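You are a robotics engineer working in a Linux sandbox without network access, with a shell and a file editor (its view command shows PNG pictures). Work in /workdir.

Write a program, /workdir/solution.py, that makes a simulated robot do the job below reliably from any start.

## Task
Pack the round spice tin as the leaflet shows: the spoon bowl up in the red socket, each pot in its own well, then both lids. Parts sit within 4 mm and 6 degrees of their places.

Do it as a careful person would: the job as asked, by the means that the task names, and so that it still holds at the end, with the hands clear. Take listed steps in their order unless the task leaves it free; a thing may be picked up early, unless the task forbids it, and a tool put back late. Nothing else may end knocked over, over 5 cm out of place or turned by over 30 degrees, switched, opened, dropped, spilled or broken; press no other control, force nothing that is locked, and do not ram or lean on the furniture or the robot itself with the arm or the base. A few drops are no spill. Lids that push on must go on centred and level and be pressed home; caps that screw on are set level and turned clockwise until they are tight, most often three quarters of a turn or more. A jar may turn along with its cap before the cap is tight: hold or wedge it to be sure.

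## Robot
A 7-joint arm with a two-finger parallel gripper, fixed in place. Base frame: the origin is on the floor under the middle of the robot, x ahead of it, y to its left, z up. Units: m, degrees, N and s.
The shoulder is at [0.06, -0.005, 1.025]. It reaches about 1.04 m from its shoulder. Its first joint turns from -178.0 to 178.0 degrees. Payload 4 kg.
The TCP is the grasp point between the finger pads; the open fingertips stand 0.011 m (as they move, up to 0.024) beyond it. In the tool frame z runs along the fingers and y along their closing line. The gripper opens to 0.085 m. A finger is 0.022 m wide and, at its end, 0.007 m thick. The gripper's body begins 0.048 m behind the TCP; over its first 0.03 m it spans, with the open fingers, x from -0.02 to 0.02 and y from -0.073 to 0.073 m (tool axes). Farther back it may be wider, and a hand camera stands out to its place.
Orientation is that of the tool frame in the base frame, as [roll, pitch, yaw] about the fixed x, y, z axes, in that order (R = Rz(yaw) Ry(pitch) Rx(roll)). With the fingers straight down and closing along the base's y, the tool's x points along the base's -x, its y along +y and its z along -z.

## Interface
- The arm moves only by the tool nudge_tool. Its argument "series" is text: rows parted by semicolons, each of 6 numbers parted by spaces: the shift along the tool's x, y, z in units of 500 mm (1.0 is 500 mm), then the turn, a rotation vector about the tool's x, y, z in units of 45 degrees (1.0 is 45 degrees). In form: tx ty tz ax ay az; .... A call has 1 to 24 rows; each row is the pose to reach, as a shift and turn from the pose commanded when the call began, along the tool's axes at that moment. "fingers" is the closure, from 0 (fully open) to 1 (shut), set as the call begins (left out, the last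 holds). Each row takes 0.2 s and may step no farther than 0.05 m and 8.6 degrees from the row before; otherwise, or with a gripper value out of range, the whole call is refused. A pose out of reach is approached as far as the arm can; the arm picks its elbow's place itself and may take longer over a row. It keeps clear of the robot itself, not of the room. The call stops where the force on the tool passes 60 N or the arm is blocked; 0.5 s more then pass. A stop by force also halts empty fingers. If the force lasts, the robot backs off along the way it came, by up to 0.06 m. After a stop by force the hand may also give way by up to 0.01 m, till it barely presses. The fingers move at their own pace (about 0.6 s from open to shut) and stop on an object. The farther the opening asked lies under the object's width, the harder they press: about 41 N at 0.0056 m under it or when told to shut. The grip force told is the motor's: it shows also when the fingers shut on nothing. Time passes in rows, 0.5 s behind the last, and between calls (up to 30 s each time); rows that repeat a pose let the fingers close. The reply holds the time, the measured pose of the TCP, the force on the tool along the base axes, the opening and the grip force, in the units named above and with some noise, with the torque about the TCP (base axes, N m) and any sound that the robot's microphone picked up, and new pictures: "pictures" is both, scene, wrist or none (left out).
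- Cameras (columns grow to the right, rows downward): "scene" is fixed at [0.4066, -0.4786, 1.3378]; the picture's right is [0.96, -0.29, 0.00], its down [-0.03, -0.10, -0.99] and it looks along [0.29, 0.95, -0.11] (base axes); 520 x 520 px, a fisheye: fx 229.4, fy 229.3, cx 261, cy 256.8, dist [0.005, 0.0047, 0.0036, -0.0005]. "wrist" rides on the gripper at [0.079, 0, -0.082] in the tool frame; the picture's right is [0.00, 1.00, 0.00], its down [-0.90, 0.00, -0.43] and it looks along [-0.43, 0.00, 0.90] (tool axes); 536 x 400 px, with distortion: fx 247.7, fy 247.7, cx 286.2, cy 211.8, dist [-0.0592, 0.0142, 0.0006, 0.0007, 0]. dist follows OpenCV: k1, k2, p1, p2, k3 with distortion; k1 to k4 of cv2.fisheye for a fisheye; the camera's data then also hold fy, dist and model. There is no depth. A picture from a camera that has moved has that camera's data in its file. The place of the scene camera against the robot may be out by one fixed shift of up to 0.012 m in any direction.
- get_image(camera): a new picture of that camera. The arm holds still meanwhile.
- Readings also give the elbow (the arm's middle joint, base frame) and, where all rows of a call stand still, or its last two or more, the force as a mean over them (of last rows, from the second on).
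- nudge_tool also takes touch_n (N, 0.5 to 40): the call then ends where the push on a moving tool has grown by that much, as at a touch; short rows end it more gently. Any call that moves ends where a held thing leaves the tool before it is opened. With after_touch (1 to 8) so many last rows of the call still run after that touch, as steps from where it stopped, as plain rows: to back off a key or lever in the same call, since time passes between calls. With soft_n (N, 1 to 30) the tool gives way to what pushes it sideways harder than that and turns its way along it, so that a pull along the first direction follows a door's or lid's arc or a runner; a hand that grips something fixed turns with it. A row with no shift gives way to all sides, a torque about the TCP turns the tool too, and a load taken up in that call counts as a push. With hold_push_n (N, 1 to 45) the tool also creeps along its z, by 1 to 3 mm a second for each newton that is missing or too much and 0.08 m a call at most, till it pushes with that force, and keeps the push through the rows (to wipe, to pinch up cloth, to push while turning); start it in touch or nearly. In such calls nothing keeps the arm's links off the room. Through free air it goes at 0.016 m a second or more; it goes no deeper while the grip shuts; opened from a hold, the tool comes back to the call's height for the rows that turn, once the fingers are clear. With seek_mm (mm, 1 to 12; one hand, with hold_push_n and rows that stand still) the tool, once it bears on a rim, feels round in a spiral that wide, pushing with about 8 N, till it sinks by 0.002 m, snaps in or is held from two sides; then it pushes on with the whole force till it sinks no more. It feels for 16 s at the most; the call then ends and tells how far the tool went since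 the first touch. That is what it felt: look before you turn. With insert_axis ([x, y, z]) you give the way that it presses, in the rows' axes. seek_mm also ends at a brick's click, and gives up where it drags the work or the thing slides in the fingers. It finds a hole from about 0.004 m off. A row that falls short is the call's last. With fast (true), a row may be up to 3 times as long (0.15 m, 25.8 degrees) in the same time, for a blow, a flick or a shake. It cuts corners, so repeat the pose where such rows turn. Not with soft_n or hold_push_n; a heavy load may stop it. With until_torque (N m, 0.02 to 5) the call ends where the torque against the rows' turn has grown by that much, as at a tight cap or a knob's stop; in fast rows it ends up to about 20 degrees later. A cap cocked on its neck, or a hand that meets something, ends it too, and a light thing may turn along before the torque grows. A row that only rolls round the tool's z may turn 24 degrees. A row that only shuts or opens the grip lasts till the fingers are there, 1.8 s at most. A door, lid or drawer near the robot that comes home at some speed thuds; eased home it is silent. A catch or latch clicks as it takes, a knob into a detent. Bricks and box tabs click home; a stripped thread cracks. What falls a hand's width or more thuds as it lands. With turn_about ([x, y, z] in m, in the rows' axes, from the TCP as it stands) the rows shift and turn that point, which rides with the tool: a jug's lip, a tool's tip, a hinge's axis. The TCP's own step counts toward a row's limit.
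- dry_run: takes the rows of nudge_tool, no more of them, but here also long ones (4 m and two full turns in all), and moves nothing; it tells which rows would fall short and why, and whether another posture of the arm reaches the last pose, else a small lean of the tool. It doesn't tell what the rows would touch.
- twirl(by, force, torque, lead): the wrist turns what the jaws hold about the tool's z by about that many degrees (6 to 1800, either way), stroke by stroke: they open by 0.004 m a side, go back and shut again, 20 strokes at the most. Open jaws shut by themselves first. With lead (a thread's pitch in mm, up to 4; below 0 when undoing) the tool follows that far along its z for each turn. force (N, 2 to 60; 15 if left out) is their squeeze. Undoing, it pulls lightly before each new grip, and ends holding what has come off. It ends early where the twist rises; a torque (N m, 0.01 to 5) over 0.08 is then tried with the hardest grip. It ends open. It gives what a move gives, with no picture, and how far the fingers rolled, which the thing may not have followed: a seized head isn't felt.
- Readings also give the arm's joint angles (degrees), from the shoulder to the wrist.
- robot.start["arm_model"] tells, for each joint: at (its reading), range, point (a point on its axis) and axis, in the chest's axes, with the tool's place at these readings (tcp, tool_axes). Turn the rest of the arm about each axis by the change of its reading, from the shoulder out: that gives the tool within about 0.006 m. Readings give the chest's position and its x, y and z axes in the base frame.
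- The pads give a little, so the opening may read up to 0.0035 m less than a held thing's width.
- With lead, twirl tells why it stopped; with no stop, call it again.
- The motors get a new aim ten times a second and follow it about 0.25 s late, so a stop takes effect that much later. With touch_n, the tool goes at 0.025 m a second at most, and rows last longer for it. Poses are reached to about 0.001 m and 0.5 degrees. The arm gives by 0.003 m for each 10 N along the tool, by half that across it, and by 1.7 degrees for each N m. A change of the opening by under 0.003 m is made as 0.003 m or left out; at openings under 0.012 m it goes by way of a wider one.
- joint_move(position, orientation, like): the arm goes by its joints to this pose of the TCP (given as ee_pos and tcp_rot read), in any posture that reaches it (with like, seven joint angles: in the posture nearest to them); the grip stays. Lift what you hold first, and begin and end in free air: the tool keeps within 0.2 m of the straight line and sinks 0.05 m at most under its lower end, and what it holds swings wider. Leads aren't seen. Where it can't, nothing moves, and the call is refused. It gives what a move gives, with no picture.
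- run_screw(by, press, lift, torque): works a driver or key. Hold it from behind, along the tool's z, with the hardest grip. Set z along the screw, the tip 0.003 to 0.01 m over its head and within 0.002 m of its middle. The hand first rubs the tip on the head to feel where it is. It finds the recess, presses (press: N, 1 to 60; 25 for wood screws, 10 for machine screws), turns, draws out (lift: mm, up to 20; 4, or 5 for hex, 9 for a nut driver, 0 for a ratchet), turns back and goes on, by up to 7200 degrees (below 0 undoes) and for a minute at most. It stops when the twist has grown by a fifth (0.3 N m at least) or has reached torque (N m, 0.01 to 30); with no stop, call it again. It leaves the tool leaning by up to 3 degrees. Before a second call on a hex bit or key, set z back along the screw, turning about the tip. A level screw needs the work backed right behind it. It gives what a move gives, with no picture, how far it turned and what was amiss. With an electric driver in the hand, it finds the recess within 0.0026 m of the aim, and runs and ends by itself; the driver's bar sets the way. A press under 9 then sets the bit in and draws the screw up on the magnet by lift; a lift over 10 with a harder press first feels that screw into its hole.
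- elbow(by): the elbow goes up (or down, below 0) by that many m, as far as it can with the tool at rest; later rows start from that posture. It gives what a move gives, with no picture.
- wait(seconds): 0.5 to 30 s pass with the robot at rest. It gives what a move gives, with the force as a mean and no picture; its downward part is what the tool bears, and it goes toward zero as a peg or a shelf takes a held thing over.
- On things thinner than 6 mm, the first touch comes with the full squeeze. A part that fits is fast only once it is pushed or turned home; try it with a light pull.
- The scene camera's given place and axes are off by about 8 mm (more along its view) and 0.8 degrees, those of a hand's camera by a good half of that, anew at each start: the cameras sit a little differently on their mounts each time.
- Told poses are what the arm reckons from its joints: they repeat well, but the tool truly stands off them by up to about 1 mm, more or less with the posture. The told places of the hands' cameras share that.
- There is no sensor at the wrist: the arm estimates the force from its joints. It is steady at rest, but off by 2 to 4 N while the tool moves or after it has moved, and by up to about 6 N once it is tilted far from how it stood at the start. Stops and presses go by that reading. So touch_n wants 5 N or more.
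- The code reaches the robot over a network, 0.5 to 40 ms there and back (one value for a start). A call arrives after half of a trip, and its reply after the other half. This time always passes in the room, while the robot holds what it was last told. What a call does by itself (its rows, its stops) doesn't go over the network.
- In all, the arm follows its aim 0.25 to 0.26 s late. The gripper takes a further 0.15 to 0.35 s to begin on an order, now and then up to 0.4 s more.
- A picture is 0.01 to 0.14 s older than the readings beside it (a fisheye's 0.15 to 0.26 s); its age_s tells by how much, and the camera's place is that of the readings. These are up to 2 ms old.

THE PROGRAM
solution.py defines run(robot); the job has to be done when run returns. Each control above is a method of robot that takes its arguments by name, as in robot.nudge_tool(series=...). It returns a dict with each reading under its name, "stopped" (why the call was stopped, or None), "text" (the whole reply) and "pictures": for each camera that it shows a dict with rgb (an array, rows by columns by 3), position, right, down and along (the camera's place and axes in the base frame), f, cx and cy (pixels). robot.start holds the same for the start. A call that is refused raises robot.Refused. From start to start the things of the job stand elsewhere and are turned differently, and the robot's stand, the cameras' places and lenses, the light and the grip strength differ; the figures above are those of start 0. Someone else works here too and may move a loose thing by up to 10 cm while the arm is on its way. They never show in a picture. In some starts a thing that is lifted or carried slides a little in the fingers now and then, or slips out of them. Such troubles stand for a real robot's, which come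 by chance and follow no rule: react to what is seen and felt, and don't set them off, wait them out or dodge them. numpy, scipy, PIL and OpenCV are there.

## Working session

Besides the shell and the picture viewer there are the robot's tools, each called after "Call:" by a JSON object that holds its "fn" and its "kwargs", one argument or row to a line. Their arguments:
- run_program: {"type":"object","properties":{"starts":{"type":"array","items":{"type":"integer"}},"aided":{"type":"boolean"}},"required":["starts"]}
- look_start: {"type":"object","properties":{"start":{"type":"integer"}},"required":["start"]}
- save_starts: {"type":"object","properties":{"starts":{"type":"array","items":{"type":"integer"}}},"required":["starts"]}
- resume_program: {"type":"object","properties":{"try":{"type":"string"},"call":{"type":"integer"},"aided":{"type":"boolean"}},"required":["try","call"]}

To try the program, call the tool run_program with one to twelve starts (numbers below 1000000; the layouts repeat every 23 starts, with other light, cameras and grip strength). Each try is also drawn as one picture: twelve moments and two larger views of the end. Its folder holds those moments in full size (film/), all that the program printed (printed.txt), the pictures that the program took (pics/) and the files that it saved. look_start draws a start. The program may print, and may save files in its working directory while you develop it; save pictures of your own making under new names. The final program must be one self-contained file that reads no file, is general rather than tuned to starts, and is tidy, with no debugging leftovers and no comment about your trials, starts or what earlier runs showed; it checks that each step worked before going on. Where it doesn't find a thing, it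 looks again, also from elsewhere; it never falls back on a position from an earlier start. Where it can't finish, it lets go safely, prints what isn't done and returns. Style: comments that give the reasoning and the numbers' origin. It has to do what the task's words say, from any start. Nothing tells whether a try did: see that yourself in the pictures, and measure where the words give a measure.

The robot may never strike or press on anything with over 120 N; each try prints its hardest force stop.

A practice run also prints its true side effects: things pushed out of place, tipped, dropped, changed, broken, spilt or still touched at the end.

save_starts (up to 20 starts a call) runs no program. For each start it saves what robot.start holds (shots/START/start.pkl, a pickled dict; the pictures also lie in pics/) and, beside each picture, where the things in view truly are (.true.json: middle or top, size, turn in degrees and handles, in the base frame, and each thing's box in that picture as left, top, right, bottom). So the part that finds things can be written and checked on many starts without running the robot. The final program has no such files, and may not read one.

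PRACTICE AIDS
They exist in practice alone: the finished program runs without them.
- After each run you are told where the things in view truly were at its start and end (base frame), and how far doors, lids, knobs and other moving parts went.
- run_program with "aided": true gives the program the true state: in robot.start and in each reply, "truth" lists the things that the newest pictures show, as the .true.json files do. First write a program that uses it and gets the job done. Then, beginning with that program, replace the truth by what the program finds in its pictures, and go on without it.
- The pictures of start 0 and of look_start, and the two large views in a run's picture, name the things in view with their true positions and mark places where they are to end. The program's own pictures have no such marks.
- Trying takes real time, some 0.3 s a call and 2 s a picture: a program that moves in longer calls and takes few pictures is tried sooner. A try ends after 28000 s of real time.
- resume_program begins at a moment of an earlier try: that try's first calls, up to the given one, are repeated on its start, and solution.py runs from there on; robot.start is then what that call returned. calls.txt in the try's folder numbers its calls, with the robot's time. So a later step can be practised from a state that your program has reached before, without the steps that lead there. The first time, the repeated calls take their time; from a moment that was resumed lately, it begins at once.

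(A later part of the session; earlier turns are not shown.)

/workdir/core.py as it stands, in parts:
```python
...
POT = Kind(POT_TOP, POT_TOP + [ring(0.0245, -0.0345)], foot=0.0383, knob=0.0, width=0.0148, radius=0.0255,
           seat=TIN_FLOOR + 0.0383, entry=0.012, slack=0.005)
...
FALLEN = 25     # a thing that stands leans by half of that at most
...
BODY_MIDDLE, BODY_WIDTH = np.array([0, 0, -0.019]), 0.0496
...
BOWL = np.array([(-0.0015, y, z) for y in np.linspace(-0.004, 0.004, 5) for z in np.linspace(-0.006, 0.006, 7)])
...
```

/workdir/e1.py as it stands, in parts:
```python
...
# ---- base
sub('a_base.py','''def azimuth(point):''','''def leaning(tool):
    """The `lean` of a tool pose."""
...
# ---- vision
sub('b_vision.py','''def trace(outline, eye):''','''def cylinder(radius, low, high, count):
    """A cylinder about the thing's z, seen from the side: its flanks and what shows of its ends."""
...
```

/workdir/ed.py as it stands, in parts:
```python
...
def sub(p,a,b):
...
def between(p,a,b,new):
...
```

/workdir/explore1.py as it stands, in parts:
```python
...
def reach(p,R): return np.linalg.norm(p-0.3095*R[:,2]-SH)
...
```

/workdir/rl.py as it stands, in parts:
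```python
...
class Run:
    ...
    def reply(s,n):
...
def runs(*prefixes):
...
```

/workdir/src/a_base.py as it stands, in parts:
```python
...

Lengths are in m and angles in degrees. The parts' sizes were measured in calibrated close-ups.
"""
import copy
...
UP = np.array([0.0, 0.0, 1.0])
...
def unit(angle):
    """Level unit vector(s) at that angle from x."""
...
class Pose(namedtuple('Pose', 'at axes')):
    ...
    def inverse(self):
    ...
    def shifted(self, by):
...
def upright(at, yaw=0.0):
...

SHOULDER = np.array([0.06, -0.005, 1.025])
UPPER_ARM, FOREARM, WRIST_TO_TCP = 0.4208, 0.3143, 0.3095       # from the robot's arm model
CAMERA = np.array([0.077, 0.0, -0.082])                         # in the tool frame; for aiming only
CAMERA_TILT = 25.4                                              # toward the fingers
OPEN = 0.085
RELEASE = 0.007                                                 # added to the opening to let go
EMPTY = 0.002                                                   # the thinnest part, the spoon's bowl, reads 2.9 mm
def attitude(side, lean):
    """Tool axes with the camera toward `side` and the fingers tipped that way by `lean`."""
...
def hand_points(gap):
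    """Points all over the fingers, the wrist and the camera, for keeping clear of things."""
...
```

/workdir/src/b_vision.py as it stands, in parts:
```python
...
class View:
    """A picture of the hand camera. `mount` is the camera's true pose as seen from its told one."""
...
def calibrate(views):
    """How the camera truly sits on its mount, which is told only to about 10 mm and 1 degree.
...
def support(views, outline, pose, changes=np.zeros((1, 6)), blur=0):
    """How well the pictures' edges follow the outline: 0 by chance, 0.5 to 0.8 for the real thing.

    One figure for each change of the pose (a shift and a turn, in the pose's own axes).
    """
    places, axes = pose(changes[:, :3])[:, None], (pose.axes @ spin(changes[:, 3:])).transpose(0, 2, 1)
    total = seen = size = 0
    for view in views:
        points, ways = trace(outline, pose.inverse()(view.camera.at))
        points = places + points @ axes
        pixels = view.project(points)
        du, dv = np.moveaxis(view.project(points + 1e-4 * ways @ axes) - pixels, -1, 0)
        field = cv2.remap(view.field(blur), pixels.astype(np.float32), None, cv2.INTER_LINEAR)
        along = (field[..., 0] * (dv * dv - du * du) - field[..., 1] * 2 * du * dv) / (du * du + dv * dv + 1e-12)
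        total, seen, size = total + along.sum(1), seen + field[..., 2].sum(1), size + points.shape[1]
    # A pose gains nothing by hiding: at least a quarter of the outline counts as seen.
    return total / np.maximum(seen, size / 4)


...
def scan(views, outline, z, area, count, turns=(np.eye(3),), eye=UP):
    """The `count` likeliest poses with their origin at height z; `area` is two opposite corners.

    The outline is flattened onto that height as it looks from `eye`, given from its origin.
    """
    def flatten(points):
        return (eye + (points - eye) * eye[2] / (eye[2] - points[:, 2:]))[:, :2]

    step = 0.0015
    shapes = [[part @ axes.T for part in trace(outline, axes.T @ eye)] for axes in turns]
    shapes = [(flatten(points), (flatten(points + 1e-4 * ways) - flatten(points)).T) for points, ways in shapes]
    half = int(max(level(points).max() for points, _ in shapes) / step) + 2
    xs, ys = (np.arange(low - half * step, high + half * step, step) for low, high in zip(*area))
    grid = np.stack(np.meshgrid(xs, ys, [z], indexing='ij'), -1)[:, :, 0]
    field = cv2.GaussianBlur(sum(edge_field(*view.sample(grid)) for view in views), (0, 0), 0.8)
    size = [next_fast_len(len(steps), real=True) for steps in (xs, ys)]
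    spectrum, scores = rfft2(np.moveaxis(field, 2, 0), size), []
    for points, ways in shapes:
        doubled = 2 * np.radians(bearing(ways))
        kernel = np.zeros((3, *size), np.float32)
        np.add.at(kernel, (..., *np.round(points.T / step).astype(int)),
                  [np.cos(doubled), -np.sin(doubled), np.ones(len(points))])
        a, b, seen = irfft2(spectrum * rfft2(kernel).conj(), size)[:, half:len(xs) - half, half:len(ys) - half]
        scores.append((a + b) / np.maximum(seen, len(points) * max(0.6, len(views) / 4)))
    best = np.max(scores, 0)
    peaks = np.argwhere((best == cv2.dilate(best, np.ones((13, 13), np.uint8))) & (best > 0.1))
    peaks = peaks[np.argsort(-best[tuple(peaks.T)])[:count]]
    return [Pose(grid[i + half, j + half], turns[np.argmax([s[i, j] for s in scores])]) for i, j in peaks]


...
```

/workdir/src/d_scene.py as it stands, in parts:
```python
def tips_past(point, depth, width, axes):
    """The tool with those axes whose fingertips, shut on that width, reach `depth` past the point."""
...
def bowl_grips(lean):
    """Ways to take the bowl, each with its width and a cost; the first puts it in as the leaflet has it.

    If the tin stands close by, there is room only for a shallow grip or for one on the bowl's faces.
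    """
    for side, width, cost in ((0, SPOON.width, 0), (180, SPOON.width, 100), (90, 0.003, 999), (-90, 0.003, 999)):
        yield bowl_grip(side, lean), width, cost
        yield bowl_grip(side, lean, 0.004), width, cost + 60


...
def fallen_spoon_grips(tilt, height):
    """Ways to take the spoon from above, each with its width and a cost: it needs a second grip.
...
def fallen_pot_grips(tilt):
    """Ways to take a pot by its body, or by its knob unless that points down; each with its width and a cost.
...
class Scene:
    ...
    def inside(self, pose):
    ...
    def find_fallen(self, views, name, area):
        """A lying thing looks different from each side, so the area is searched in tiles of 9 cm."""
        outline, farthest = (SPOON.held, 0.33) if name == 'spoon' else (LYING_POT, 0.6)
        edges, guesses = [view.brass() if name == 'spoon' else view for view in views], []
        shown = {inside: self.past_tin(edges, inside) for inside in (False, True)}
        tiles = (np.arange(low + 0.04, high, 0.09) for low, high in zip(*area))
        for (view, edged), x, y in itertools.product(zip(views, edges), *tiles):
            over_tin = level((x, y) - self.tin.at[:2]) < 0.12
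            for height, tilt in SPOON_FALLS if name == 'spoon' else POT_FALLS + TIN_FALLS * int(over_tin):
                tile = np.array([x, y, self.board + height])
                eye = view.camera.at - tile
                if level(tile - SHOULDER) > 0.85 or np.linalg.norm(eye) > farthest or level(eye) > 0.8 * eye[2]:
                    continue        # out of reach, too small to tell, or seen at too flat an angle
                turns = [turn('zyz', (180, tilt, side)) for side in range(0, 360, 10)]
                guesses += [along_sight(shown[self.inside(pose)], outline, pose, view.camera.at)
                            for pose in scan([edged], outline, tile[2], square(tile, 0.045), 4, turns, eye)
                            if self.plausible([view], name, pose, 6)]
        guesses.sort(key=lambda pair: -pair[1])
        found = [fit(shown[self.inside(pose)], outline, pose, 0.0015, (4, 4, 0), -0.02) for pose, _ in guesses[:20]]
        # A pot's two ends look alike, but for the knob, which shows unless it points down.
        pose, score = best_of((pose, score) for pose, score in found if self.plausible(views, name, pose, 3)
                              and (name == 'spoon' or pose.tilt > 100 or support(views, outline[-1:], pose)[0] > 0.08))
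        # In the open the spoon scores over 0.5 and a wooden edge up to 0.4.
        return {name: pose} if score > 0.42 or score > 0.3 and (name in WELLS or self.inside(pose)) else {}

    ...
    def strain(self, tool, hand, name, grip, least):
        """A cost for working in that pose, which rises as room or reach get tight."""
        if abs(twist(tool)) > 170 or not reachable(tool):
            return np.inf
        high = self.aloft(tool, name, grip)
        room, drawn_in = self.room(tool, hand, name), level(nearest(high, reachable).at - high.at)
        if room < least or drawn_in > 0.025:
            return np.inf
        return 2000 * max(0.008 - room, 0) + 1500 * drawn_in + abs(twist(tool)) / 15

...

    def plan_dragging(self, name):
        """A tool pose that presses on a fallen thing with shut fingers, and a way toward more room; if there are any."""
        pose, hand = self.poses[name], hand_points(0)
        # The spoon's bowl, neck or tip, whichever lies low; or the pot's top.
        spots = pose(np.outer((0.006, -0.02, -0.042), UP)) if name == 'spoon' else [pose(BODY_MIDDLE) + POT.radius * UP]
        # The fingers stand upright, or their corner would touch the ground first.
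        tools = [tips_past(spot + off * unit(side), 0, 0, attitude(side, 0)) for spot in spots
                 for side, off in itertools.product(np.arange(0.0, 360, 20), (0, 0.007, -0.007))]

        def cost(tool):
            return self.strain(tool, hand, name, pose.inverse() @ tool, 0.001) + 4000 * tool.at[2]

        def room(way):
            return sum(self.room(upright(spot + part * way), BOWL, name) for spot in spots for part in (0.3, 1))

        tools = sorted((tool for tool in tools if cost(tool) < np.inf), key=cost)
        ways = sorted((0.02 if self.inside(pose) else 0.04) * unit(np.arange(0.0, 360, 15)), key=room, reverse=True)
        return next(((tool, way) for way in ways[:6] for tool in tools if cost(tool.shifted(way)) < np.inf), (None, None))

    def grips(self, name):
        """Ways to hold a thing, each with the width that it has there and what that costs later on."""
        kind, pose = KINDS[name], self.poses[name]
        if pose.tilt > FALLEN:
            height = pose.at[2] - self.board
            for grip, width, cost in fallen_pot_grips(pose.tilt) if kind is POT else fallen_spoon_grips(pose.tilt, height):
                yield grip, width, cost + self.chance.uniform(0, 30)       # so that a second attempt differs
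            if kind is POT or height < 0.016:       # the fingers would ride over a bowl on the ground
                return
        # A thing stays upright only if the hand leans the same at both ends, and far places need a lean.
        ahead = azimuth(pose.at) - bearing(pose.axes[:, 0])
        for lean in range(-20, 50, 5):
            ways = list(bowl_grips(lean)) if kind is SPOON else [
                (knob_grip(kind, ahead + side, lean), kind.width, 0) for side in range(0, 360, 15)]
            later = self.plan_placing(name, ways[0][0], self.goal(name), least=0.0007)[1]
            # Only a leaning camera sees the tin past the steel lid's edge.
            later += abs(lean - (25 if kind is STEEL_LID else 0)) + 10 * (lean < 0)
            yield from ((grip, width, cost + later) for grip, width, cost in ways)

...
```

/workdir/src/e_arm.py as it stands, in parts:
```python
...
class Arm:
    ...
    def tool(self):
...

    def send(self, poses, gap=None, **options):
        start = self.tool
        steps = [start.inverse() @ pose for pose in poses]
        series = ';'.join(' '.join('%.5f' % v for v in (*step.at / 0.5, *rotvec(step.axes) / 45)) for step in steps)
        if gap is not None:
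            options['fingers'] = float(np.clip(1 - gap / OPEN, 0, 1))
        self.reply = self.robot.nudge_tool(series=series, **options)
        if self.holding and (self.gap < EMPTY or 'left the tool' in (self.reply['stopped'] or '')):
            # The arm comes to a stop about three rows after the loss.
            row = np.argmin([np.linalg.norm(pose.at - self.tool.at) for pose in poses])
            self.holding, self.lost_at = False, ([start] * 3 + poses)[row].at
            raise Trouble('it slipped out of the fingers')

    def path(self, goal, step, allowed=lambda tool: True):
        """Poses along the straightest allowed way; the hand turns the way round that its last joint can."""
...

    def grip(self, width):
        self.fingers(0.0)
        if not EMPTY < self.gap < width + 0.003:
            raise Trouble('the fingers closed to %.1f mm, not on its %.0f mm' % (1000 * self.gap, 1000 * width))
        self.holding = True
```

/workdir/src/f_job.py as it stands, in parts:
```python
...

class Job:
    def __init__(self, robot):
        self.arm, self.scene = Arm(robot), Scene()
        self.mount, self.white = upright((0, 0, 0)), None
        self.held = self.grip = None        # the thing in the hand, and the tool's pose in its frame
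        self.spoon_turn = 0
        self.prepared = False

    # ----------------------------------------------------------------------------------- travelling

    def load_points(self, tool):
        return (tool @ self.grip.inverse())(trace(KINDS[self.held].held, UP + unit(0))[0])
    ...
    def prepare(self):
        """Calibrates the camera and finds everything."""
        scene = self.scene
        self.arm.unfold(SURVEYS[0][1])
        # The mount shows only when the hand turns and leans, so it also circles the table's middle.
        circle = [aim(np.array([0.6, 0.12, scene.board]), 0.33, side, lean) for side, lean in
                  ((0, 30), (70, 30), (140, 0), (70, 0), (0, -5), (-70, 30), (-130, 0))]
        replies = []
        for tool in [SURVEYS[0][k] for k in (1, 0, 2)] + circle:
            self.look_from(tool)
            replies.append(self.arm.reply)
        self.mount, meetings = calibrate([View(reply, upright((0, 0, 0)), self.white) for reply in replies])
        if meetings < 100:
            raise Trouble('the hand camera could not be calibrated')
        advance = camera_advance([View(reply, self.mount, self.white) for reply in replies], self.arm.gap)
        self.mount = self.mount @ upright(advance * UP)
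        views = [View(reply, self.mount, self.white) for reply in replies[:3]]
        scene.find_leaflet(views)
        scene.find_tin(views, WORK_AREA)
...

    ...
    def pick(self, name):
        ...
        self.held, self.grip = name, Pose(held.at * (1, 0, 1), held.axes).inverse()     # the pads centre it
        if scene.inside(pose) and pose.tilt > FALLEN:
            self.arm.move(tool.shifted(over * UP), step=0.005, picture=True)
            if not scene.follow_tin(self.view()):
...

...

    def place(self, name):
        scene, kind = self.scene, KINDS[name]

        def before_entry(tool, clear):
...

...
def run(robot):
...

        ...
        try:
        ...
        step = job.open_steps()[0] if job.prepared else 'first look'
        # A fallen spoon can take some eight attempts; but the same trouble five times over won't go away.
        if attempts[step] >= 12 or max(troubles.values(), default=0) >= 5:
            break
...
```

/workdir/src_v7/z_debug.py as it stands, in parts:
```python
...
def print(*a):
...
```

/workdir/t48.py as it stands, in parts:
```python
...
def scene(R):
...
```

View /workdir/v/a.png

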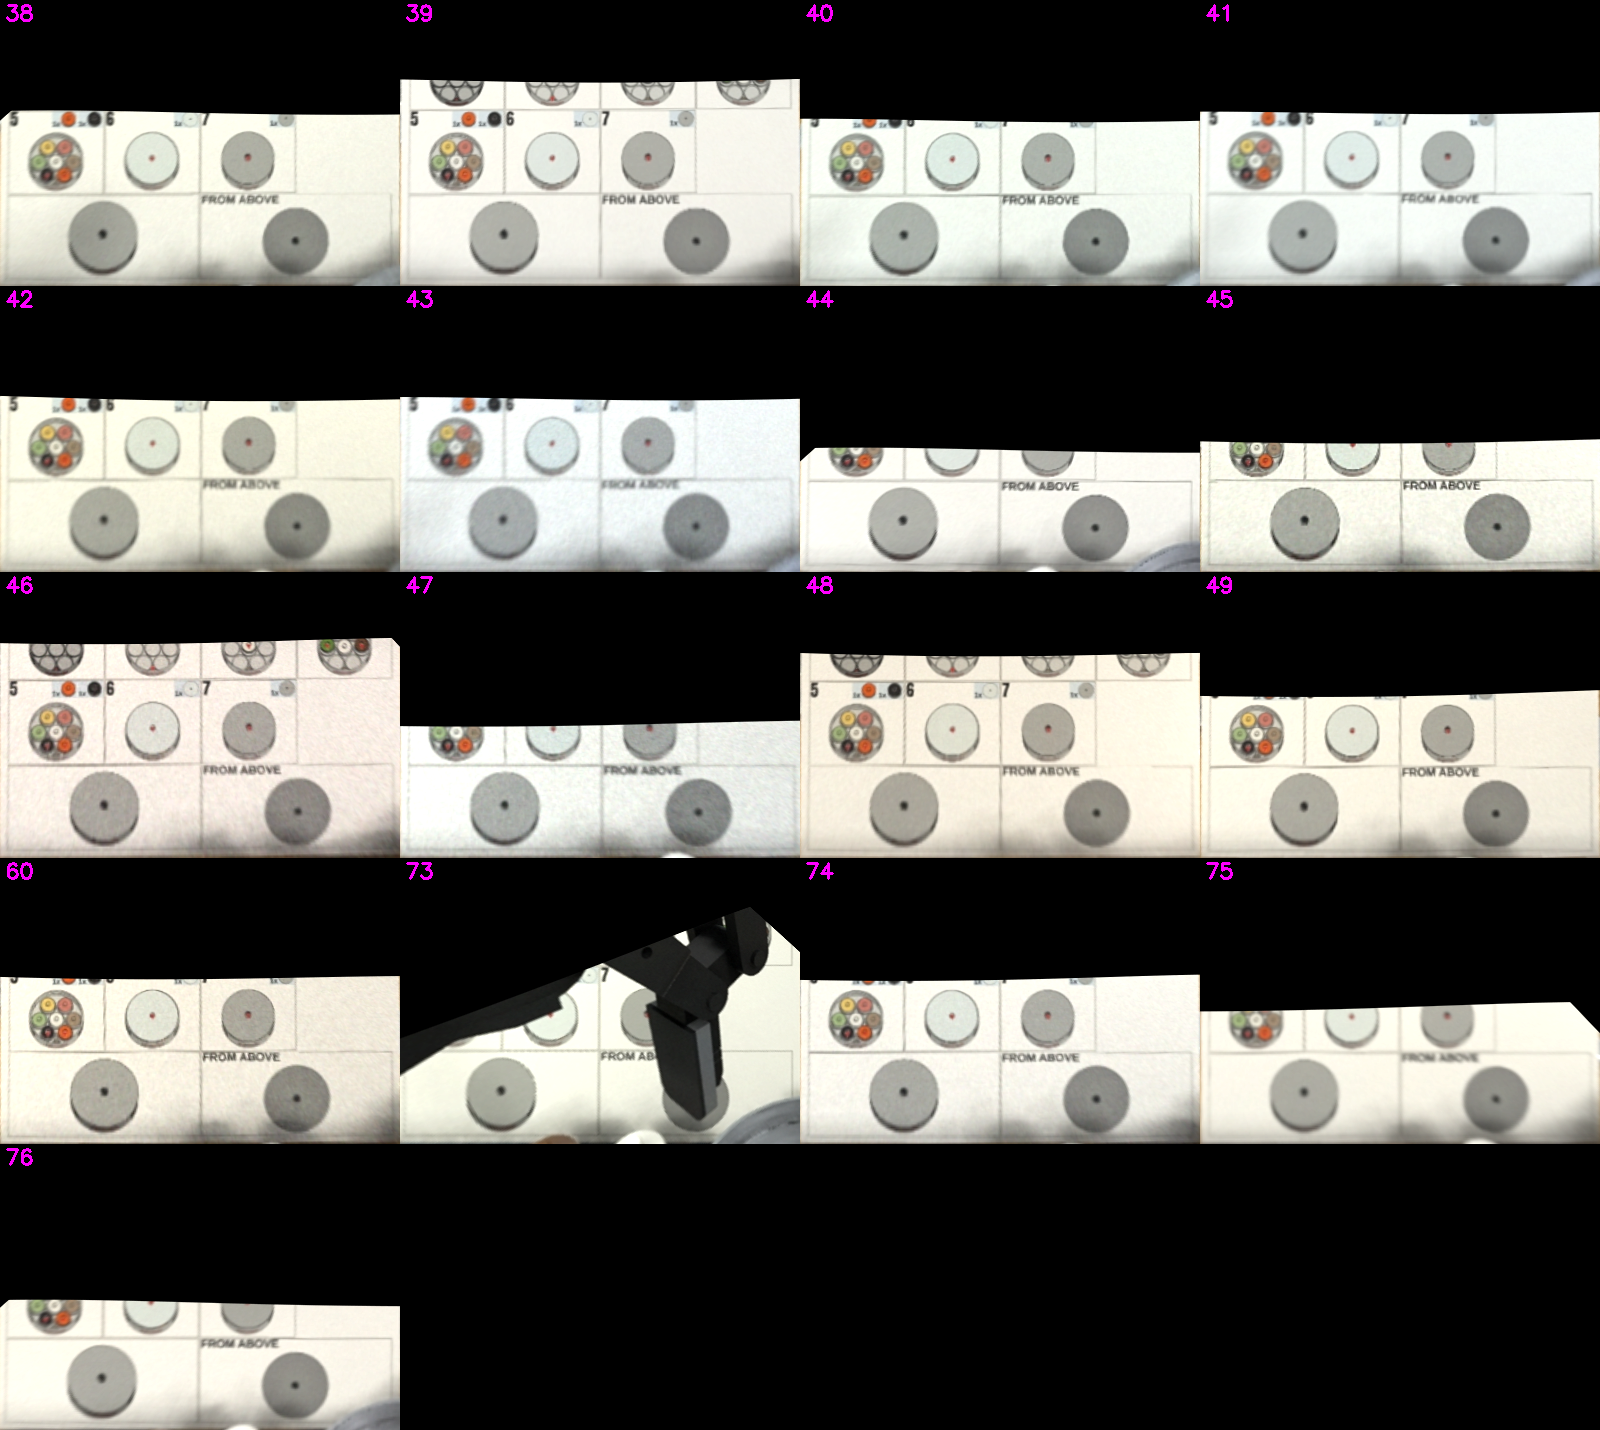

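```bash
cd /workdir && cat > /tmp/e.py <<'EOF'
from ed import *
sub('a_base.py', '''Lengths are in m and angles in degrees. The parts' sizes were measured in calibrated close-ups.
''', '''Lengths are in m and angles in degrees. The parts' sizes and colours were measured in calibrated
close-ups; the hand's sizes come from its description and from its outline in its own camera.
''')
sub('a_base.py', '''SHOULDER = np.array([0.06, -0.005, 1.025])
''', '''SHOULDER = np.array([0.06, -0.005, 1.025])                      # from the robot's description
''')
sub('a_base.py', '''OPEN = 0.085
''', '''OPEN = 0.085                                                    # the widest opening
''')
sub('b_vision.py', '''    One figure for each change of the pose (a shift and a turn, in the pose's own axes).
''', '''    One figure for each change of the pose (a shift and a turn, in the pose's own axes). Each limit set
    on it lies between what the thing scores in that kind of view and what other edges there can reach.
''')
sub('b_vision.py', '''    step = 0.0015
''', '''    step = 0.0015       # what a pixel covers from 0.37 m
''')
sub('d_scene.py', '''        """A cost for working in that pose, which rises as room or reach get tight."""
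''', '''        """A cost for working in that pose, which rises as room or reach get tight.

        All costs count in degrees of needless lean: here 2 for each mm of room short of 8, and 1.5 for
        each mm that the hand has to be drawn in as it rises. The last joint ends just past 170.
        """
''')
sub('d_scene.py', '''    """Ways to take the bowl, each with its width and a cost; the first puts it in as the leaflet has it.
''', '''    """Ways to take the bowl, each with its width and a cost (see `strain`); the first is as the leaflet has it.
''')
between('d_scene.py', "    def plan_dragging", "    def grips", '''    def plan_dragging(self, name):
        """A tool pose that presses on a fallen thing with shut fingers, and a way toward more room; if any."""
        pose, hand = self.poses[name], hand_points(0)
        # The spoon's bowl, neck or tip, whichever lies low; or the pot's top.
        spots = pose(np.outer((0.006, -0.02, -0.042), UP)) if name == 'spoon' else [pose(BODY_MIDDLE) + POT.radius * UP]
        # The fingers stand upright, or their corner would touch the ground first.
        tools = [tips_past(spot + off * unit(side), 0, 0, attitude(side, 0)) for spot in spots
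                 for side, off in itertools.product(np.arange(0.0, 360, 20), (0, 0.007, -0.007))]

        def cost(tool):
            return self.strain(tool, hand, name, pose.inverse() @ tool, 0.001) + 4000 * tool.at[2]

        def room(way):
            return sum(self.room(upright(spot + part * way), BOWL, name) for spot in spots for part in (0.3, 1))

        tools = sorted((tool for tool in tools if cost(tool) < np.inf), key=cost)
        ways = sorted((0.02 if self.inside(pose) else 0.04) * unit(np.arange(0.0, 360, 15)), key=room, reverse=True)
        plans = ((tool, way) for way in ways[:6] for tool in tools if cost(tool.shifted(way)) < np.inf)
        return next(plans, (None, None))

''')
sub('d_scene.py', '''            for grip, width, cost in fallen_pot_grips(pose.tilt) if kind is POT else fallen_spoon_grips(pose.tilt, height):
''', '''            ways = fallen_pot_grips(pose.tilt) if kind is POT else fallen_spoon_grips(pose.tilt, height)
            for grip, width, cost in ways:
''')
sub('d_scene.py', "        # In the open the spoon scores over 0.5 and a wooden edge up to 0.4.\n",
    "        # In the open the spoon scores over 0.5, and a wooden edge, which has its hue, up to 0.4.\n")
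sub('e_arm.py', '''            # The arm comes to a stop about three rows after the loss.
''', '''            # With the lags of gripper and arm, it comes to a stop about three rows after the loss.
''')
sub('e_arm.py', '''        steps = [start.inverse() @ pose for pose in poses]
        series''', '''        steps = [start.inverse() @ pose for pose in poses]
        # A row's units are 0.5 m and 45 degrees.
        series''')
sub('e_arm.py', "    def send(self, poses, gap=None, **options):\n", '''    def send(self, poses, gap=None, **options):
        """One call with a row for each pose; notices if what was held is gone."""
''')
sub('e_arm.py', '''    def grip(self, width):
''', '''    def grip(self, width):
        """Shuts the fingers, and checks by their opening that they have the thing."""
''')
sub('f_job.py', "        # A fallen spoon can take some eight attempts; but the same trouble five times over won't go away.\n",
 "        # A fallen thing may have to be dragged free, set down and taken anew, an attempt each; but a\n        # trouble that has come five times won't go away.\n")
sub('f_job.py', '''class Job:
    def __init__''', '''class Job:
    """The steps of packing, and what sets things to rights when one goes wrong."""

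    def __init__''')
sub('f_job.py', '''        if meetings < 100:
''', '''        if meetings < 100:      # a furnished room gives several times that
''')
sub('f_job.py', '''    def place(self, name):
''', '''    def place(self, name):
        """Lowers the held thing by touch, and lets go only once it has sunk to its seat."""
''')
sub('f_job.py', '''        if scene.inside(pose) and pose.tilt > FALLEN:
''', '''        if scene.inside(pose) and pose.tilt > FALLEN:       # the tin is too light to be felt coming along
''')
EOF
PYTHONPATH=. python /tmp/e.py; ./mk.sh; awk 'length>120 {print FILENAME": "FNR": "length; print}' src/[a-f]_*.py; python - <<'EOF'
import pickle,glob,sys
sys.path.insert(0,'/workdir')
from rl import *
for nm,R in runs('035'):
    I=upright((0,0,0)); w=View(R.reply(R.pics[0]),I).white
    print(nm,calibrate([View(R.reply(n),I,w) for n in R.pics[:10]])[1],end='; ')
print([ (j.get('range')) for j in R.start['arm_model']['joints']] if 'joints' in R.start['arm_model'] else R.start['arm_model'])
EOF
```

```text
1535 core.py
035_start60 961; 035_start61 2478; 035_start62 1526; 035_start63 1343; 035_start64 1208; 035_start65 2728; 035_start66 1569; 035_start67 4121; {'at': [-34.48, 23.98, -66.96, 84.06, 22.15, 86.36, 147.95], 'range': [[-175.0, 175.0], [-126.0, 126.0], [-175.0, 175.0], [2.0, 145.0], [-175.0, 175.0], [-117.0, 117.0], [-175.0, 175.0]], 'point': [[0.06, 0.0, -0.1284], [0.057, -0.0044, 0.0], [0.1238, -0.0581, 0.1922], [0.1913, -0.1014, 0.3868], [0.3646, 0.014, 0.3759], [0.4541, 0.0703, 0.3692], [0.4543, 0.07, 0.2017]], 'axis': [[0.0, 0.0, 1.0], [0.5661, 0.8244, 0.0], [-0.335, 0.23, -0.9137], [-0.4716, 0.7986, 0.374], [-0.846, -0.5294, 0.0637], [-0.5306, 0.8476, -0.0025], [-0.0012, 0.0022, 1.0]], 'slides': [False, False, False, False, False, False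, False], 'tcp': [0.4544, 0.0697, 0.0597], 'tool_axes': [[-1.0, 0.0001, -0.0012], [0.0001, 1.0, -0.0022], [0.0012, -0.0022, -1.0]]}
```

```bash
cd /workdir && cat > /tmp/e.py <<'EOF'
from ed import *
sub('d_scene.py', "The last joint ends just past 170.", "The last joint turns to 175 either way.")
EOF
PYTHONPATH=. python /tmp/e.py; ./mk.sh
```

```text
1535 core.py
```

Call:
{"fn": "run_program", "kwargs": {
  "starts": [77,78,79,80,81,82,91,94,95,96,97,98],
  "aided": true
}}

```text
start 77: the program ran to its end; ended at 397 s after 180 calls; force stops 0; side effects: none; picture: runs/038_start77/film.png
truly, at the start (base frame, m): round spice tin middle [0.618, 0.174, 0.832], turned -90.0 degrees; white spice pot middle [0.692, 0.329, 0.816], turned -90.0 degrees; yellow spice pot middle [0.77, 0.082, 0.807], turned 97.0 degrees; red spice pot middle [0.548, 0.406, 0.816], turned -90.0 degrees; green spice pot middle [0.544, 0.329, 0.816], turned -90.0 degrees; brown spice pot middle [0.688, 0.406, 0.816], turned -90.0 degrees; black spice pot middle [0.618, 0.324, 0.816], turned -90.0 degrees; orange spice pot middle [0.618, 0.401, 0.816], turned -90.0 degrees; clear inner lid middle [0.594, 0.601, 0.798], turned -7.0 degrees; steel tin lid middle [0.645, -0.176, 0.807], turned -2.0 degrees
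truly, at the end (base frame, m): round spice tin middle [0.618, 0.174, 0.832], turned -90.0 degrees; steel tin lid middle [0.619, 0.174, 0.885], turned 27.0 degrees; long blue board middle [0.618, 0.194, 0.784], turned -90.0 degrees; spoon rest middle [0.668, 0.022, 0.8], turned -90.0 degrees
truly, parts that move: kettle switch turns from 0 (shut) to 14 (open) degrees: -0 at the start, -0 to -0 on the way, -0 at the end; kettle lid turns from 0 (shut) to 82 (open) degrees: -0 at the start, -0 to -0 on the way, -0 at the end; dial turns from 0 (shut) to 355 (open) degrees: 0 at the start, 0 to 0 on the way, 0 at the end
[52] yellow: it slipped out of the fingers
[180] The tin is packed and closed.

start 78: the program ran to its end; ended at 377 s after 172 calls; force stops 0; side effects: none; picture: runs/038_start78/film.png
truly, at the start (base frame, m): round spice tin middle [0.568, 0.174, 0.832], turned -90.0 degrees; white spice pot middle [0.642, 0.329, 0.816], turned -90.0 degrees; yellow spice pot middle [0.518, 0.022, 0.816], turned -90.0 degrees; red spice pot middle [0.474, 0.432, 0.816], turned -170.0 degrees; green spice pot middle [0.471, 0.324, 0.816], turned -81.0 degrees; brown spice pot middle [0.638, 0.406, 0.816], turned -90.0 degrees; black spice pot middle [0.724, 0.069, 0.807], turned -159.0 degrees; orange spice pot middle [0.568, 0.401, 0.816], turned -90.0 degrees; brass spice spoon middle [0.618, 0.021, 0.822], turned -90.0 degrees; clear inner lid middle [0.568, 0.554, 0.798], turned -90.0 degrees; steel tin lid middle [0.552, -0.219, 0.807], turned -92.0 degrees; spoon rest middle [0.618, 0.022, 0.8], turned -90.0 degrees; long blue board middle [0.568, 0.194, 0.784], turned -90.0 degrees; foil sachet middle [0.809, 0.11,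 0.784], turned -99.0 degrees
truly, at the end (base frame, m): round spice tin middle [0.568, 0.174, 0.832], turned -90.0 degrees; steel tin lid middle [0.567, 0.174, 0.885], turned -54.0 degrees; long blue board middle [0.568, 0.194, 0.784], turned -90.0 degrees; spoon rest middle [0.618, 0.022, 0.8], turned -90.0 degrees
truly, parts that move: kettle switch turns from 0 (shut) to 14 (open) degrees: -0 at the start, -0 to -0 on the way, -0 at the end; kettle lid turns from 0 (shut) to 82 (open) degrees: -0 at the start, -0 to -0 on the way, -0 at the end; dial turns from 0 (shut) to 355 (open) degrees: 0 at the start, 0 to 0 on the way, 0 at the end
[172] The tin is packed and closed.

start 79: the program ran to its end; ended at 189 s after 80 calls; force stops 0; side effects: none; picture: runs/038_start79/film.png
truly, at the start (base frame, m): round spice tin middle [0.568, 0.024, 0.832], turned -90.0 degrees; white spice pot middle [0.642, 0.179, 0.816], turned -90.0 degrees; yellow spice pot middle [0.48, -0.146, 0.816], turned -106.0 degrees; red spice pot middle [0.498, 0.256, 0.816], turned -90.0 degrees; green spice pot middle [0.494, 0.179, 0.816], turned -90.0 degrees; brown spice pot middle [0.638, 0.256, 0.816], turned -90.0 degrees; black spice pot middle [0.568, 0.174, 0.816], turned -90.0 degrees; orange spice pot middle [0.568, 0.251, 0.816], turned -90.0 degrees; brass spice spoon middle [0.618, -0.129, 0.822], turned -90.0 degrees; clear inner lid middle [0.54, 0.446, 0.798], turned 104.0 degrees; steel tin lid middle [0.586, -0.326, 0.807], turned 7.0 degrees; long blue board middle [0.568, 0.044, 0.784], turned -90.0 degrees; spice leaflet middle [0.78, 0.24, 0.913], turned -90.0 degrees; spoon rest middle [0.618, -0.128, 0.8], turned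 -90.0 degrees
truly, at the end (base frame, m): round spice tin middle [0.568, 0.024, 0.832], turned -90.0 degrees; white spice pot middle [0.642, 0.179, 0.816], turned -90.0 degrees; yellow spice pot middle [0.621, 0.054, 0.82], turned -57.0 degrees; red spice pot middle [0.62, -0.006, 0.82], turned -151.0 degrees; green spice pot middle [0.494, 0.179, 0.816], turned -90.0 degrees; brown spice pot middle [0.638, 0.256, 0.816], turned -90.0 degrees; black spice pot middle [0.568, 0.174, 0.816], turned -90.0 degrees; orange spice pot middle [0.568, 0.251, 0.816], turned -90.0 degrees; brass spice spoon middle [0.489, 0.024, 0.822], turned -90.0 degrees; clear inner lid middle [0.54, 0.446, 0.798], turned 104.0 degrees; steel tin lid middle [0.586, -0.326, 0.807], turned 7.0 degrees; long blue board middle [0.568, 0.044, 0.784], turned -90.0 degrees; spice leaflet middle [0.78, 0.24, 0.913], turned -90.0 degrees; spoon rest middle [0.618, -0.128, 0.8], turned -90.0 degrees
truly, parts that move: kettle lid turns from 0 (shut) to 82 (open) degrees: -0 at the start, -0 to -0 on the way, -0 at the end; dial turns from 0 (shut) to 355 (open) degrees: 0 at the start, 0 to 0 on the way, 0 at the end
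[62] white: it was not where it had been seen
[66] white: it was not where it had been seen
[70] white: it was not where it had been seen
[74] white: it was not where it had been seen
[78] white: it was not where it had been seen
[80] Not done: white, brown, green, orange, black, clear lid, steel lid.

start 80: the program ran to its end; ended at 366 s after 170 calls; force stops 0; side effects: none; picture: runs/038_start80/film.png
truly, at the start (base frame, m): round spice tin middle [0.668, 0.124, 0.832], turned -90.0 degrees; white spice pot middle [0.742, 0.279, 0.816], turned -90.0 degrees; yellow spice pot middle [0.587, -0.005, 0.816], turned 111.0 degrees; red spice pot middle [0.598, 0.356, 0.816], turned -90.0 degrees; green spice pot middle [0.594, 0.279, 0.816], turned -90.0 degrees; brown spice pot middle [0.738, 0.356, 0.816], turned -90.0 degrees; black spice pot middle [0.668, 0.274, 0.816], turned -90.0 degrees; orange spice pot middle [0.668, 0.351, 0.816], turned -90.0 degrees; brass spice spoon middle [0.718, -0.029, 0.822], turned -90.0 degrees; clear inner lid middle [0.623, 0.541, 0.798], turned -52.0 degrees; steel tin lid middle [0.663, -0.274, 0.807], turned -148.0 degrees
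truly, at the end (base frame, m): round spice tin middle [0.688, 0.101, 0.832], turned -90.0 degrees; steel tin lid middle [0.688, 0.101, 0.885], turned -109.0 degrees; long blue board middle [0.668, 0.144, 0.784], turned -90.0 degrees; spoon rest middle [0.718, -0.028, 0.8], turned -90.0 degrees
truly, parts that move: dial turns from 0 (shut) to 355 (open) degrees: 0 at the start, 0 to 0 on the way, 0 at the end; kettle lid turns from 0 (shut) to 82 (open) degrees: -0 at the start, -0 to -0 on the way, -0 at the end
[170] The tin is packed and closed.

start 81: the program ran to its end; ended at 369 s after 168 calls; force stops 0; side effects: none; picture: runs/038_start81/film.png
truly, at the start (base frame, m): round spice tin middle [0.668, 0.074, 0.832], turned -90.0 degrees; white spice pot middle [0.742, 0.229, 0.816], turned -90.0 degrees; yellow spice pot middle [0.618, -0.078, 0.816], turned -90.0 degrees; red spice pot middle [0.598, 0.306, 0.816], turned -90.0 degrees; green spice pot middle [0.569, 0.221, 0.816], turned 49.0 degrees; brown spice pot middle [0.738, 0.306, 0.816], turned -90.0 degrees; black spice pot middle [0.668, 0.224, 0.816], turned -90.0 degrees; orange spice pot middle [0.668, 0.301, 0.816], turned -90.0 degrees; brass spice spoon middle [0.718, -0.079, 0.822], turned -90.0 degrees; clear inner lid middle [0.619, 0.495, 0.798], turned 163.0 degrees; steel tin lid middle [0.657, -0.288, 0.807], turned -43.0 degrees; spoon rest middle [0.718, -0.078, 0.8], turned -90.0 degrees; long blue board middle [0.668, 0.094, 0.784], turned -90.0 degrees
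truly, at the end (base frame, m): round spice tin middle [0.668, 0.074, 0.832], turned -90.0 degrees; steel tin lid middle [0.669, 0.074, 0.885], turned -13.0 degrees; long blue board middle [0.668, 0.094, 0.784], turned -90.0 degrees; spoon rest middle [0.718, -0.078, 0.8], turned -90.0 degrees
truly, parts that move: kettle switch turns from 0 (shut) to 14 (open) degrees: -0 at the start, -0 to -0 on the way, -0 at the end; kettle lid turns from 0 (shut) to 82 (open) degrees: -0 at the start, -0 to -0 on the way, -0 at the end; dial turns from 0 (shut) to 355 (open) degrees: 0 at the start, 0 to 0 on the way, 0 at the end
[168] The tin is packed and closed.

start 82: the program ran to its end; ended at 370 s after 169 calls; force stops 0; side effects: none; picture: runs/038_start82/film.png
truly, at the start (base frame, m): round spice tin middle [0.568, 0.224, 0.832], turned -90.0 degrees; white spice pot middle [0.642, 0.379, 0.816], turned -90.0 degrees; yellow spice pot middle [0.673, 0.087, 0.816], turned 7.0 degrees; red spice pot middle [0.471, 0.454, 0.816], turned 60.0 degrees; green spice pot middle [0.47, 0.365, 0.816], turned -176.0 degrees; brown spice pot middle [0.638, 0.456, 0.816], turned -90.0 degrees; black spice pot middle [0.568, 0.374, 0.816], turned -90.0 degrees; orange spice pot middle [0.568, 0.451, 0.816], turned -90.0 degrees; clear inner lid middle [0.568, 0.604, 0.798], turned -90.0 degrees; steel tin lid middle [0.529, -0.095, 0.807], turned 129.0 degrees
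truly, at the end (base frame, m): round spice tin middle [0.568, 0.224, 0.832], turned -90.0 degrees; steel tin lid middle [0.567, 0.224, 0.885], turned 170.0 degrees; spoon rest middle [0.618, 0.072, 0.8], turned -90.0 degrees; long blue board middle [0.568, 0.244, 0.784], turned -90.0 degrees
truly, parts that move: kettle lid turns from 0 (shut) to 82 (open) degrees: -0 at the start, -0 to -0 on the way, -0 at the end; dial turns from 0 (shut) to 355 (open) degrees: 0 at the start, 0 to 0 on the way, 0 at the end
[169] The tin is packed and closed.

start 91: the program ran to its end; ended at 380 s after 172 calls; force stops 0; side effects: none; picture: runs/038_start91/film.png
truly, at the start (base frame, m): round spice tin middle [0.644, 0.189, 0.832], turned 1.0 degrees; white spice pot middle [0.823, 0.069, 0.807], turned 164.0 degrees; yellow spice pot middle [0.618, 0.022, 0.816], turned -90.0 degrees; red spice pot middle [0.598, 0.406, 0.816], turned -90.0 degrees; green spice pot middle [0.594, 0.329, 0.816], turned -90.0 degrees; brown spice pot middle [0.738, 0.406, 0.816], turned -90.0 degrees; black spice pot middle [0.668, 0.324, 0.816], turned -90.0 degrees; orange spice pot middle [0.668, 0.401, 0.816], turned -90.0 degrees; clear inner lid middle [0.668, 0.554, 0.798], turned -90.0 degrees; steel tin lid middle [0.689, -0.118, 0.807], turned -173.0 degrees
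truly, at the end (base frame, m): round spice tin middle [0.644, 0.189, 0.832], turned 1.0 degrees; steel tin lid middle [0.646, 0.19, 0.885], turned -149.0 degrees; long blue board middle [0.668, 0.194, 0.784], turned -90.0 degrees; spoon rest middle [0.718, 0.022, 0.8], turned -90.0 degrees
truly, parts that move: kettle switch turns from 0 (shut) to 14 (open) degrees: -0 at the start, -0 to -0 on the way, -0 at the end; kettle lid turns from 0 (shut) to 82 (open) degrees: -0 at the start, -0 to -0 on the way, -0 at the end; dial turns from 0 (shut) to 355 (open) degrees: 0 at the start, 0 to 0 on the way, 0 at the end
[172] The tin is packed and closed.

start 94: the program ran to its end; ended at 343 s after 97 calls; force stops 0; side effects: none; picture: runs/038_start94/film.png
truly, at the start (base frame, m): round spice tin middle [0.53, 0.195, 0.832], turned 86.0 degrees; white spice pot middle [0.642, 0.329, 0.816], turned -90.0 degrees; yellow spice pot middle [0.518, 0.022, 0.816], turned -90.0 degrees; red spice pot middle [0.498, 0.406, 0.816], turned -90.0 degrees; green spice pot middle [0.494, 0.329, 0.816], turned -90.0 degrees; brown spice pot middle [0.638, 0.406, 0.816], turned -90.0 degrees; black spice pot middle [0.568, 0.324, 0.816], turned -90.0 degrees; orange spice pot middle [0.568, 0.401, 0.816], turned -90.0 degrees; brass spice spoon middle [0.618, 0.021, 0.822], turned -90.0 degrees; clear inner lid middle [0.568, 0.554, 0.798], turned -90.0 degrees; steel tin lid middle [0.525, -0.15, 0.807], turned -157.0 degrees; spoon rest middle [0.618, 0.022, 0.8], turned -90.0 degrees
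truly, at the end (base frame, m): round spice tin middle [0.53, 0.195, 0.832], turned 86.0 degrees; white spice pot middle [0.642, 0.329, 0.816], turned -90.0 degrees; yellow spice pot middle [0.518, 0.022, 0.816], turned -90.0 degrees; red spice pot middle [0.498, 0.406, 0.816], turned -90.0 degrees; green spice pot middle [0.494, 0.329, 0.816], turned -90.0 degrees; brown spice pot middle [0.638, 0.406, 0.816], turned -90.0 degrees; black spice pot middle [0.568, 0.324, 0.816], turned -90.0 degrees; orange spice pot middle [0.568, 0.401, 0.816], turned -90.0 degrees; brass spice spoon middle [0.691, 0.178, 0.813], turned 7.0 degrees; clear inner lid middle [0.568, 0.554, 0.798], turned -90.0 degrees; steel tin lid middle [0.525, -0.15, 0.807], turned -157.0 degrees; long blue board middle [0.568, 0.194, 0.784], turned -90.0 degrees; spoon rest middle [0.618, 0.022, 0.8], turned -90.0 degrees
truly, parts that move: kettle switch turns from 0 (shut) to 14 (open) degrees: -0 at the start, -0 to -0 on the way, -0 at the end
[20] spoon: it slipped out of the fingers
[36] spoon: it was not found
[51] spoon: it was not found
[66] spoon: it was not found
[81] spoon: it was not found
[96] spoon: it was not found
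[97] Not done: spoon, red, yellow, white, brown, green, orange, black, clear lid, steel lid.

start 95: the program ran to its end; ended at 396 s after 179 calls; force stops 0; side effects: none; picture: runs/038_start95/film.png
truly, at the start (base frame, m): round spice tin middle [0.573, 0.175, 0.832], turned 3.0 degrees; white spice pot middle [0.692, 0.329, 0.816], turned -90.0 degrees; yellow spice pot middle [0.528, 0.02, 0.816], turned -95.0 degrees; red spice pot middle [0.548, 0.406, 0.816], turned -90.0 degrees; green spice pot middle [0.544, 0.329, 0.816], turned -90.0 degrees; brown spice pot middle [0.688, 0.406, 0.816], turned -90.0 degrees; black spice pot middle [0.618, 0.324, 0.816], turned -90.0 degrees; orange spice pot middle [0.618, 0.401, 0.816], turned -90.0 degrees; clear inner lid middle [0.618, 0.554, 0.798], turned -90.0 degrees; steel tin lid middle [0.603, -0.206, 0.807], turned 106.0 degrees
truly, at the end (base frame, m): round spice tin middle [0.573, 0.175, 0.832], turned 3.0 degrees; steel tin lid middle [0.573, 0.175, 0.885], turned 140.0 degrees; long blue board middle [0.618, 0.194, 0.784], turned -90.0 degrees; spoon rest middle [0.668, 0.022, 0.8], turned -90.0 degrees
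truly, parts that move: kettle switch turns from 0 (shut) to 14 (open) degrees: -0 at the start, -0 to -0 on the way, -0 at the end; kettle lid turns from 0 (shut) to 82 (open) degrees: -0 at the start, -0 to -0 on the way, -0 at the end; dial turns from 0 (shut) to 355 (open) degrees: 0 at the start, 0 to 0 on the way, 0 at the end
[143] clear lid: it slipped out of the fingers
[179] The tin is packed and closed.

start 96: the program ran to its end; ended at 430 s after 190 calls; force stops 0; side effects: none; picture: runs/038_start96/film.png
truly, at the start (base frame, m): round spice tin middle [0.668, 0.024, 0.832], turned -90.0 degrees; white spice pot middle [0.742, 0.179, 0.816], turned -90.0 degrees; yellow spice pot middle [0.568, -0.119, 0.816], turned 16.0 degrees; red spice pot middle [0.598, 0.256, 0.816], turned -90.0 degrees; green spice pot middle [0.594, 0.179, 0.816], turned -90.0 degrees; brown spice pot middle [0.738, 0.256, 0.816], turned -90.0 degrees; black spice pot middle [0.668, 0.174, 0.816], turned -90.0 degrees; orange spice pot middle [0.668, 0.251, 0.816], turned -90.0 degrees; brass spice spoon middle [0.718, -0.129, 0.822], turned -90.0 degrees; clear inner lid middle [0.668, 0.404, 0.798], turned -90.0 degrees; steel tin lid middle [0.644, -0.339, 0.807], turned -71.0 degrees; spoon rest middle [0.718, -0.128, 0.8], turned -90.0 degrees; long blue board middle [0.668, 0.044, 0.784], turned -90.0 degrees
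truly, at the end (base frame, m): round spice tin middle [0.668, 0.024, 0.832], turned -90.0 degrees; steel tin lid middle [0.668, 0.024, 0.885], turned -41.0 degrees; long blue board middle [0.668, 0.044, 0.784], turned -90.0 degrees
truly, parts that move: kettle lid turns from 0 (shut) to 82 (open) degrees: -0 at the start, -0 to -0 on the way, -0 at the end; dial turns from 0 (shut) to 355 (open) degrees: 0 at the start, 0 to 0 on the way, 0 at the end
[66] white: it slipped out of the fingers
[122] orange: it slipped out of the fingers
[190] The tin is packed and closed.

start 97: the program ran to its end; ended at 396 s after 189 calls; force stops 0; side effects: none; picture: runs/038_start97/film.png
truly, at the start (base frame, m): round spice tin middle [0.618, 0.124, 0.832], turned -90.0 degrees; white spice pot middle [0.692, 0.279, 0.816], turned -90.0 degrees; yellow spice pot middle [0.538, -0.057, 0.816], turned -95.0 degrees; red spice pot middle [0.548, 0.356, 0.816], turned -90.0 degrees; green spice pot middle [0.519, 0.284, 0.816], turned -88.0 degrees; brown spice pot middle [0.688, 0.356, 0.816], turned -90.0 degrees; black spice pot middle [0.618, 0.274, 0.816], turned -90.0 degrees; orange spice pot middle [0.618, 0.351, 0.816], turned -90.0 degrees; brass spice spoon middle [0.668, -0.029, 0.822], turned -90.0 degrees; clear inner lid middle [0.618, 0.504, 0.798], turned -90.0 degrees; steel tin lid middle [0.599, -0.226, 0.807], turned -11.0 degrees; spoon rest middle [0.668, -0.028, 0.8], turned -90.0 degrees; long blue board middle [0.618, 0.144, 0.784], turned -90.0 degrees
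truly, at the end (base frame, m): round spice tin middle [0.618, 0.124, 0.832], turned -90.0 degrees; steel tin lid middle [0.618, 0.124, 0.885], turned 26.0 degrees; long blue board middle [0.618, 0.144, 0.784], turned -90.0 degrees; spoon rest middle [0.668, -0.028, 0.8], turned -90.0 degrees
truly, parts that move: kettle lid turns from 0 (shut) to 82 (open) degrees: -0 at the start, -0 to -0 on the way, -0 at the end; dial turns from 0 (shut) to 355 (open) degrees: 0 at the start, 0 to 0 on the way, 0 at the end
[189] The tin is packed and closed.

start 98: the program ran to its end; ended at 362 s after 169 calls; force stops 0; side effects: none; picture: runs/038_start98/film.png
truly, at the start (base frame, m): round spice tin middle [0.668, 0.024, 0.832], turned -90.0 degrees; white spice pot middle [0.742, 0.179, 0.816], turned -90.0 degrees; yellow spice pot middle [0.769, -0.159, 0.816], turned -84.0 degrees; red spice pot middle [0.598, 0.256, 0.816], turned -90.0 degrees; green spice pot middle [0.594, 0.179, 0.816], turned -90.0 degrees; brown spice pot middle [0.738, 0.256, 0.816], turned -90.0 degrees; black spice pot middle [0.668, 0.174, 0.816], turned -90.0 degrees; orange spice pot middle [0.668, 0.251, 0.816], turned -90.0 degrees; brass spice spoon middle [0.718, -0.129, 0.822], turned -90.0 degrees; clear inner lid middle [0.668, 0.404, 0.798], turned -90.0 degrees; steel tin lid middle [0.67, -0.341, 0.807], turned -10.0 degrees; long blue board middle [0.668, 0.044, 0.784], turned -90.0 degrees; spoon rest middle [0.718, -0.128, 0.8], turned -90.0 degrees
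truly, at the end (base frame, m): round spice tin middle [0.668, 0.024, 0.832], turned -90.0 degrees; steel tin lid middle [0.667, 0.024, 0.885], turned 19.0 degrees; long blue board middle [0.668, 0.044, 0.784], turned -90.0 degrees
truly, parts that move: kettle lid turns from 0 (shut) to 82 (open) degrees: -0 at the start, -0 to -0 on the way, -0 at the end; dial turns from 0 (shut) to 355 (open) degrees: 0 at the start, 0 to 0 on the way, 0 at the end
[169] The tin is packed and closed.
```

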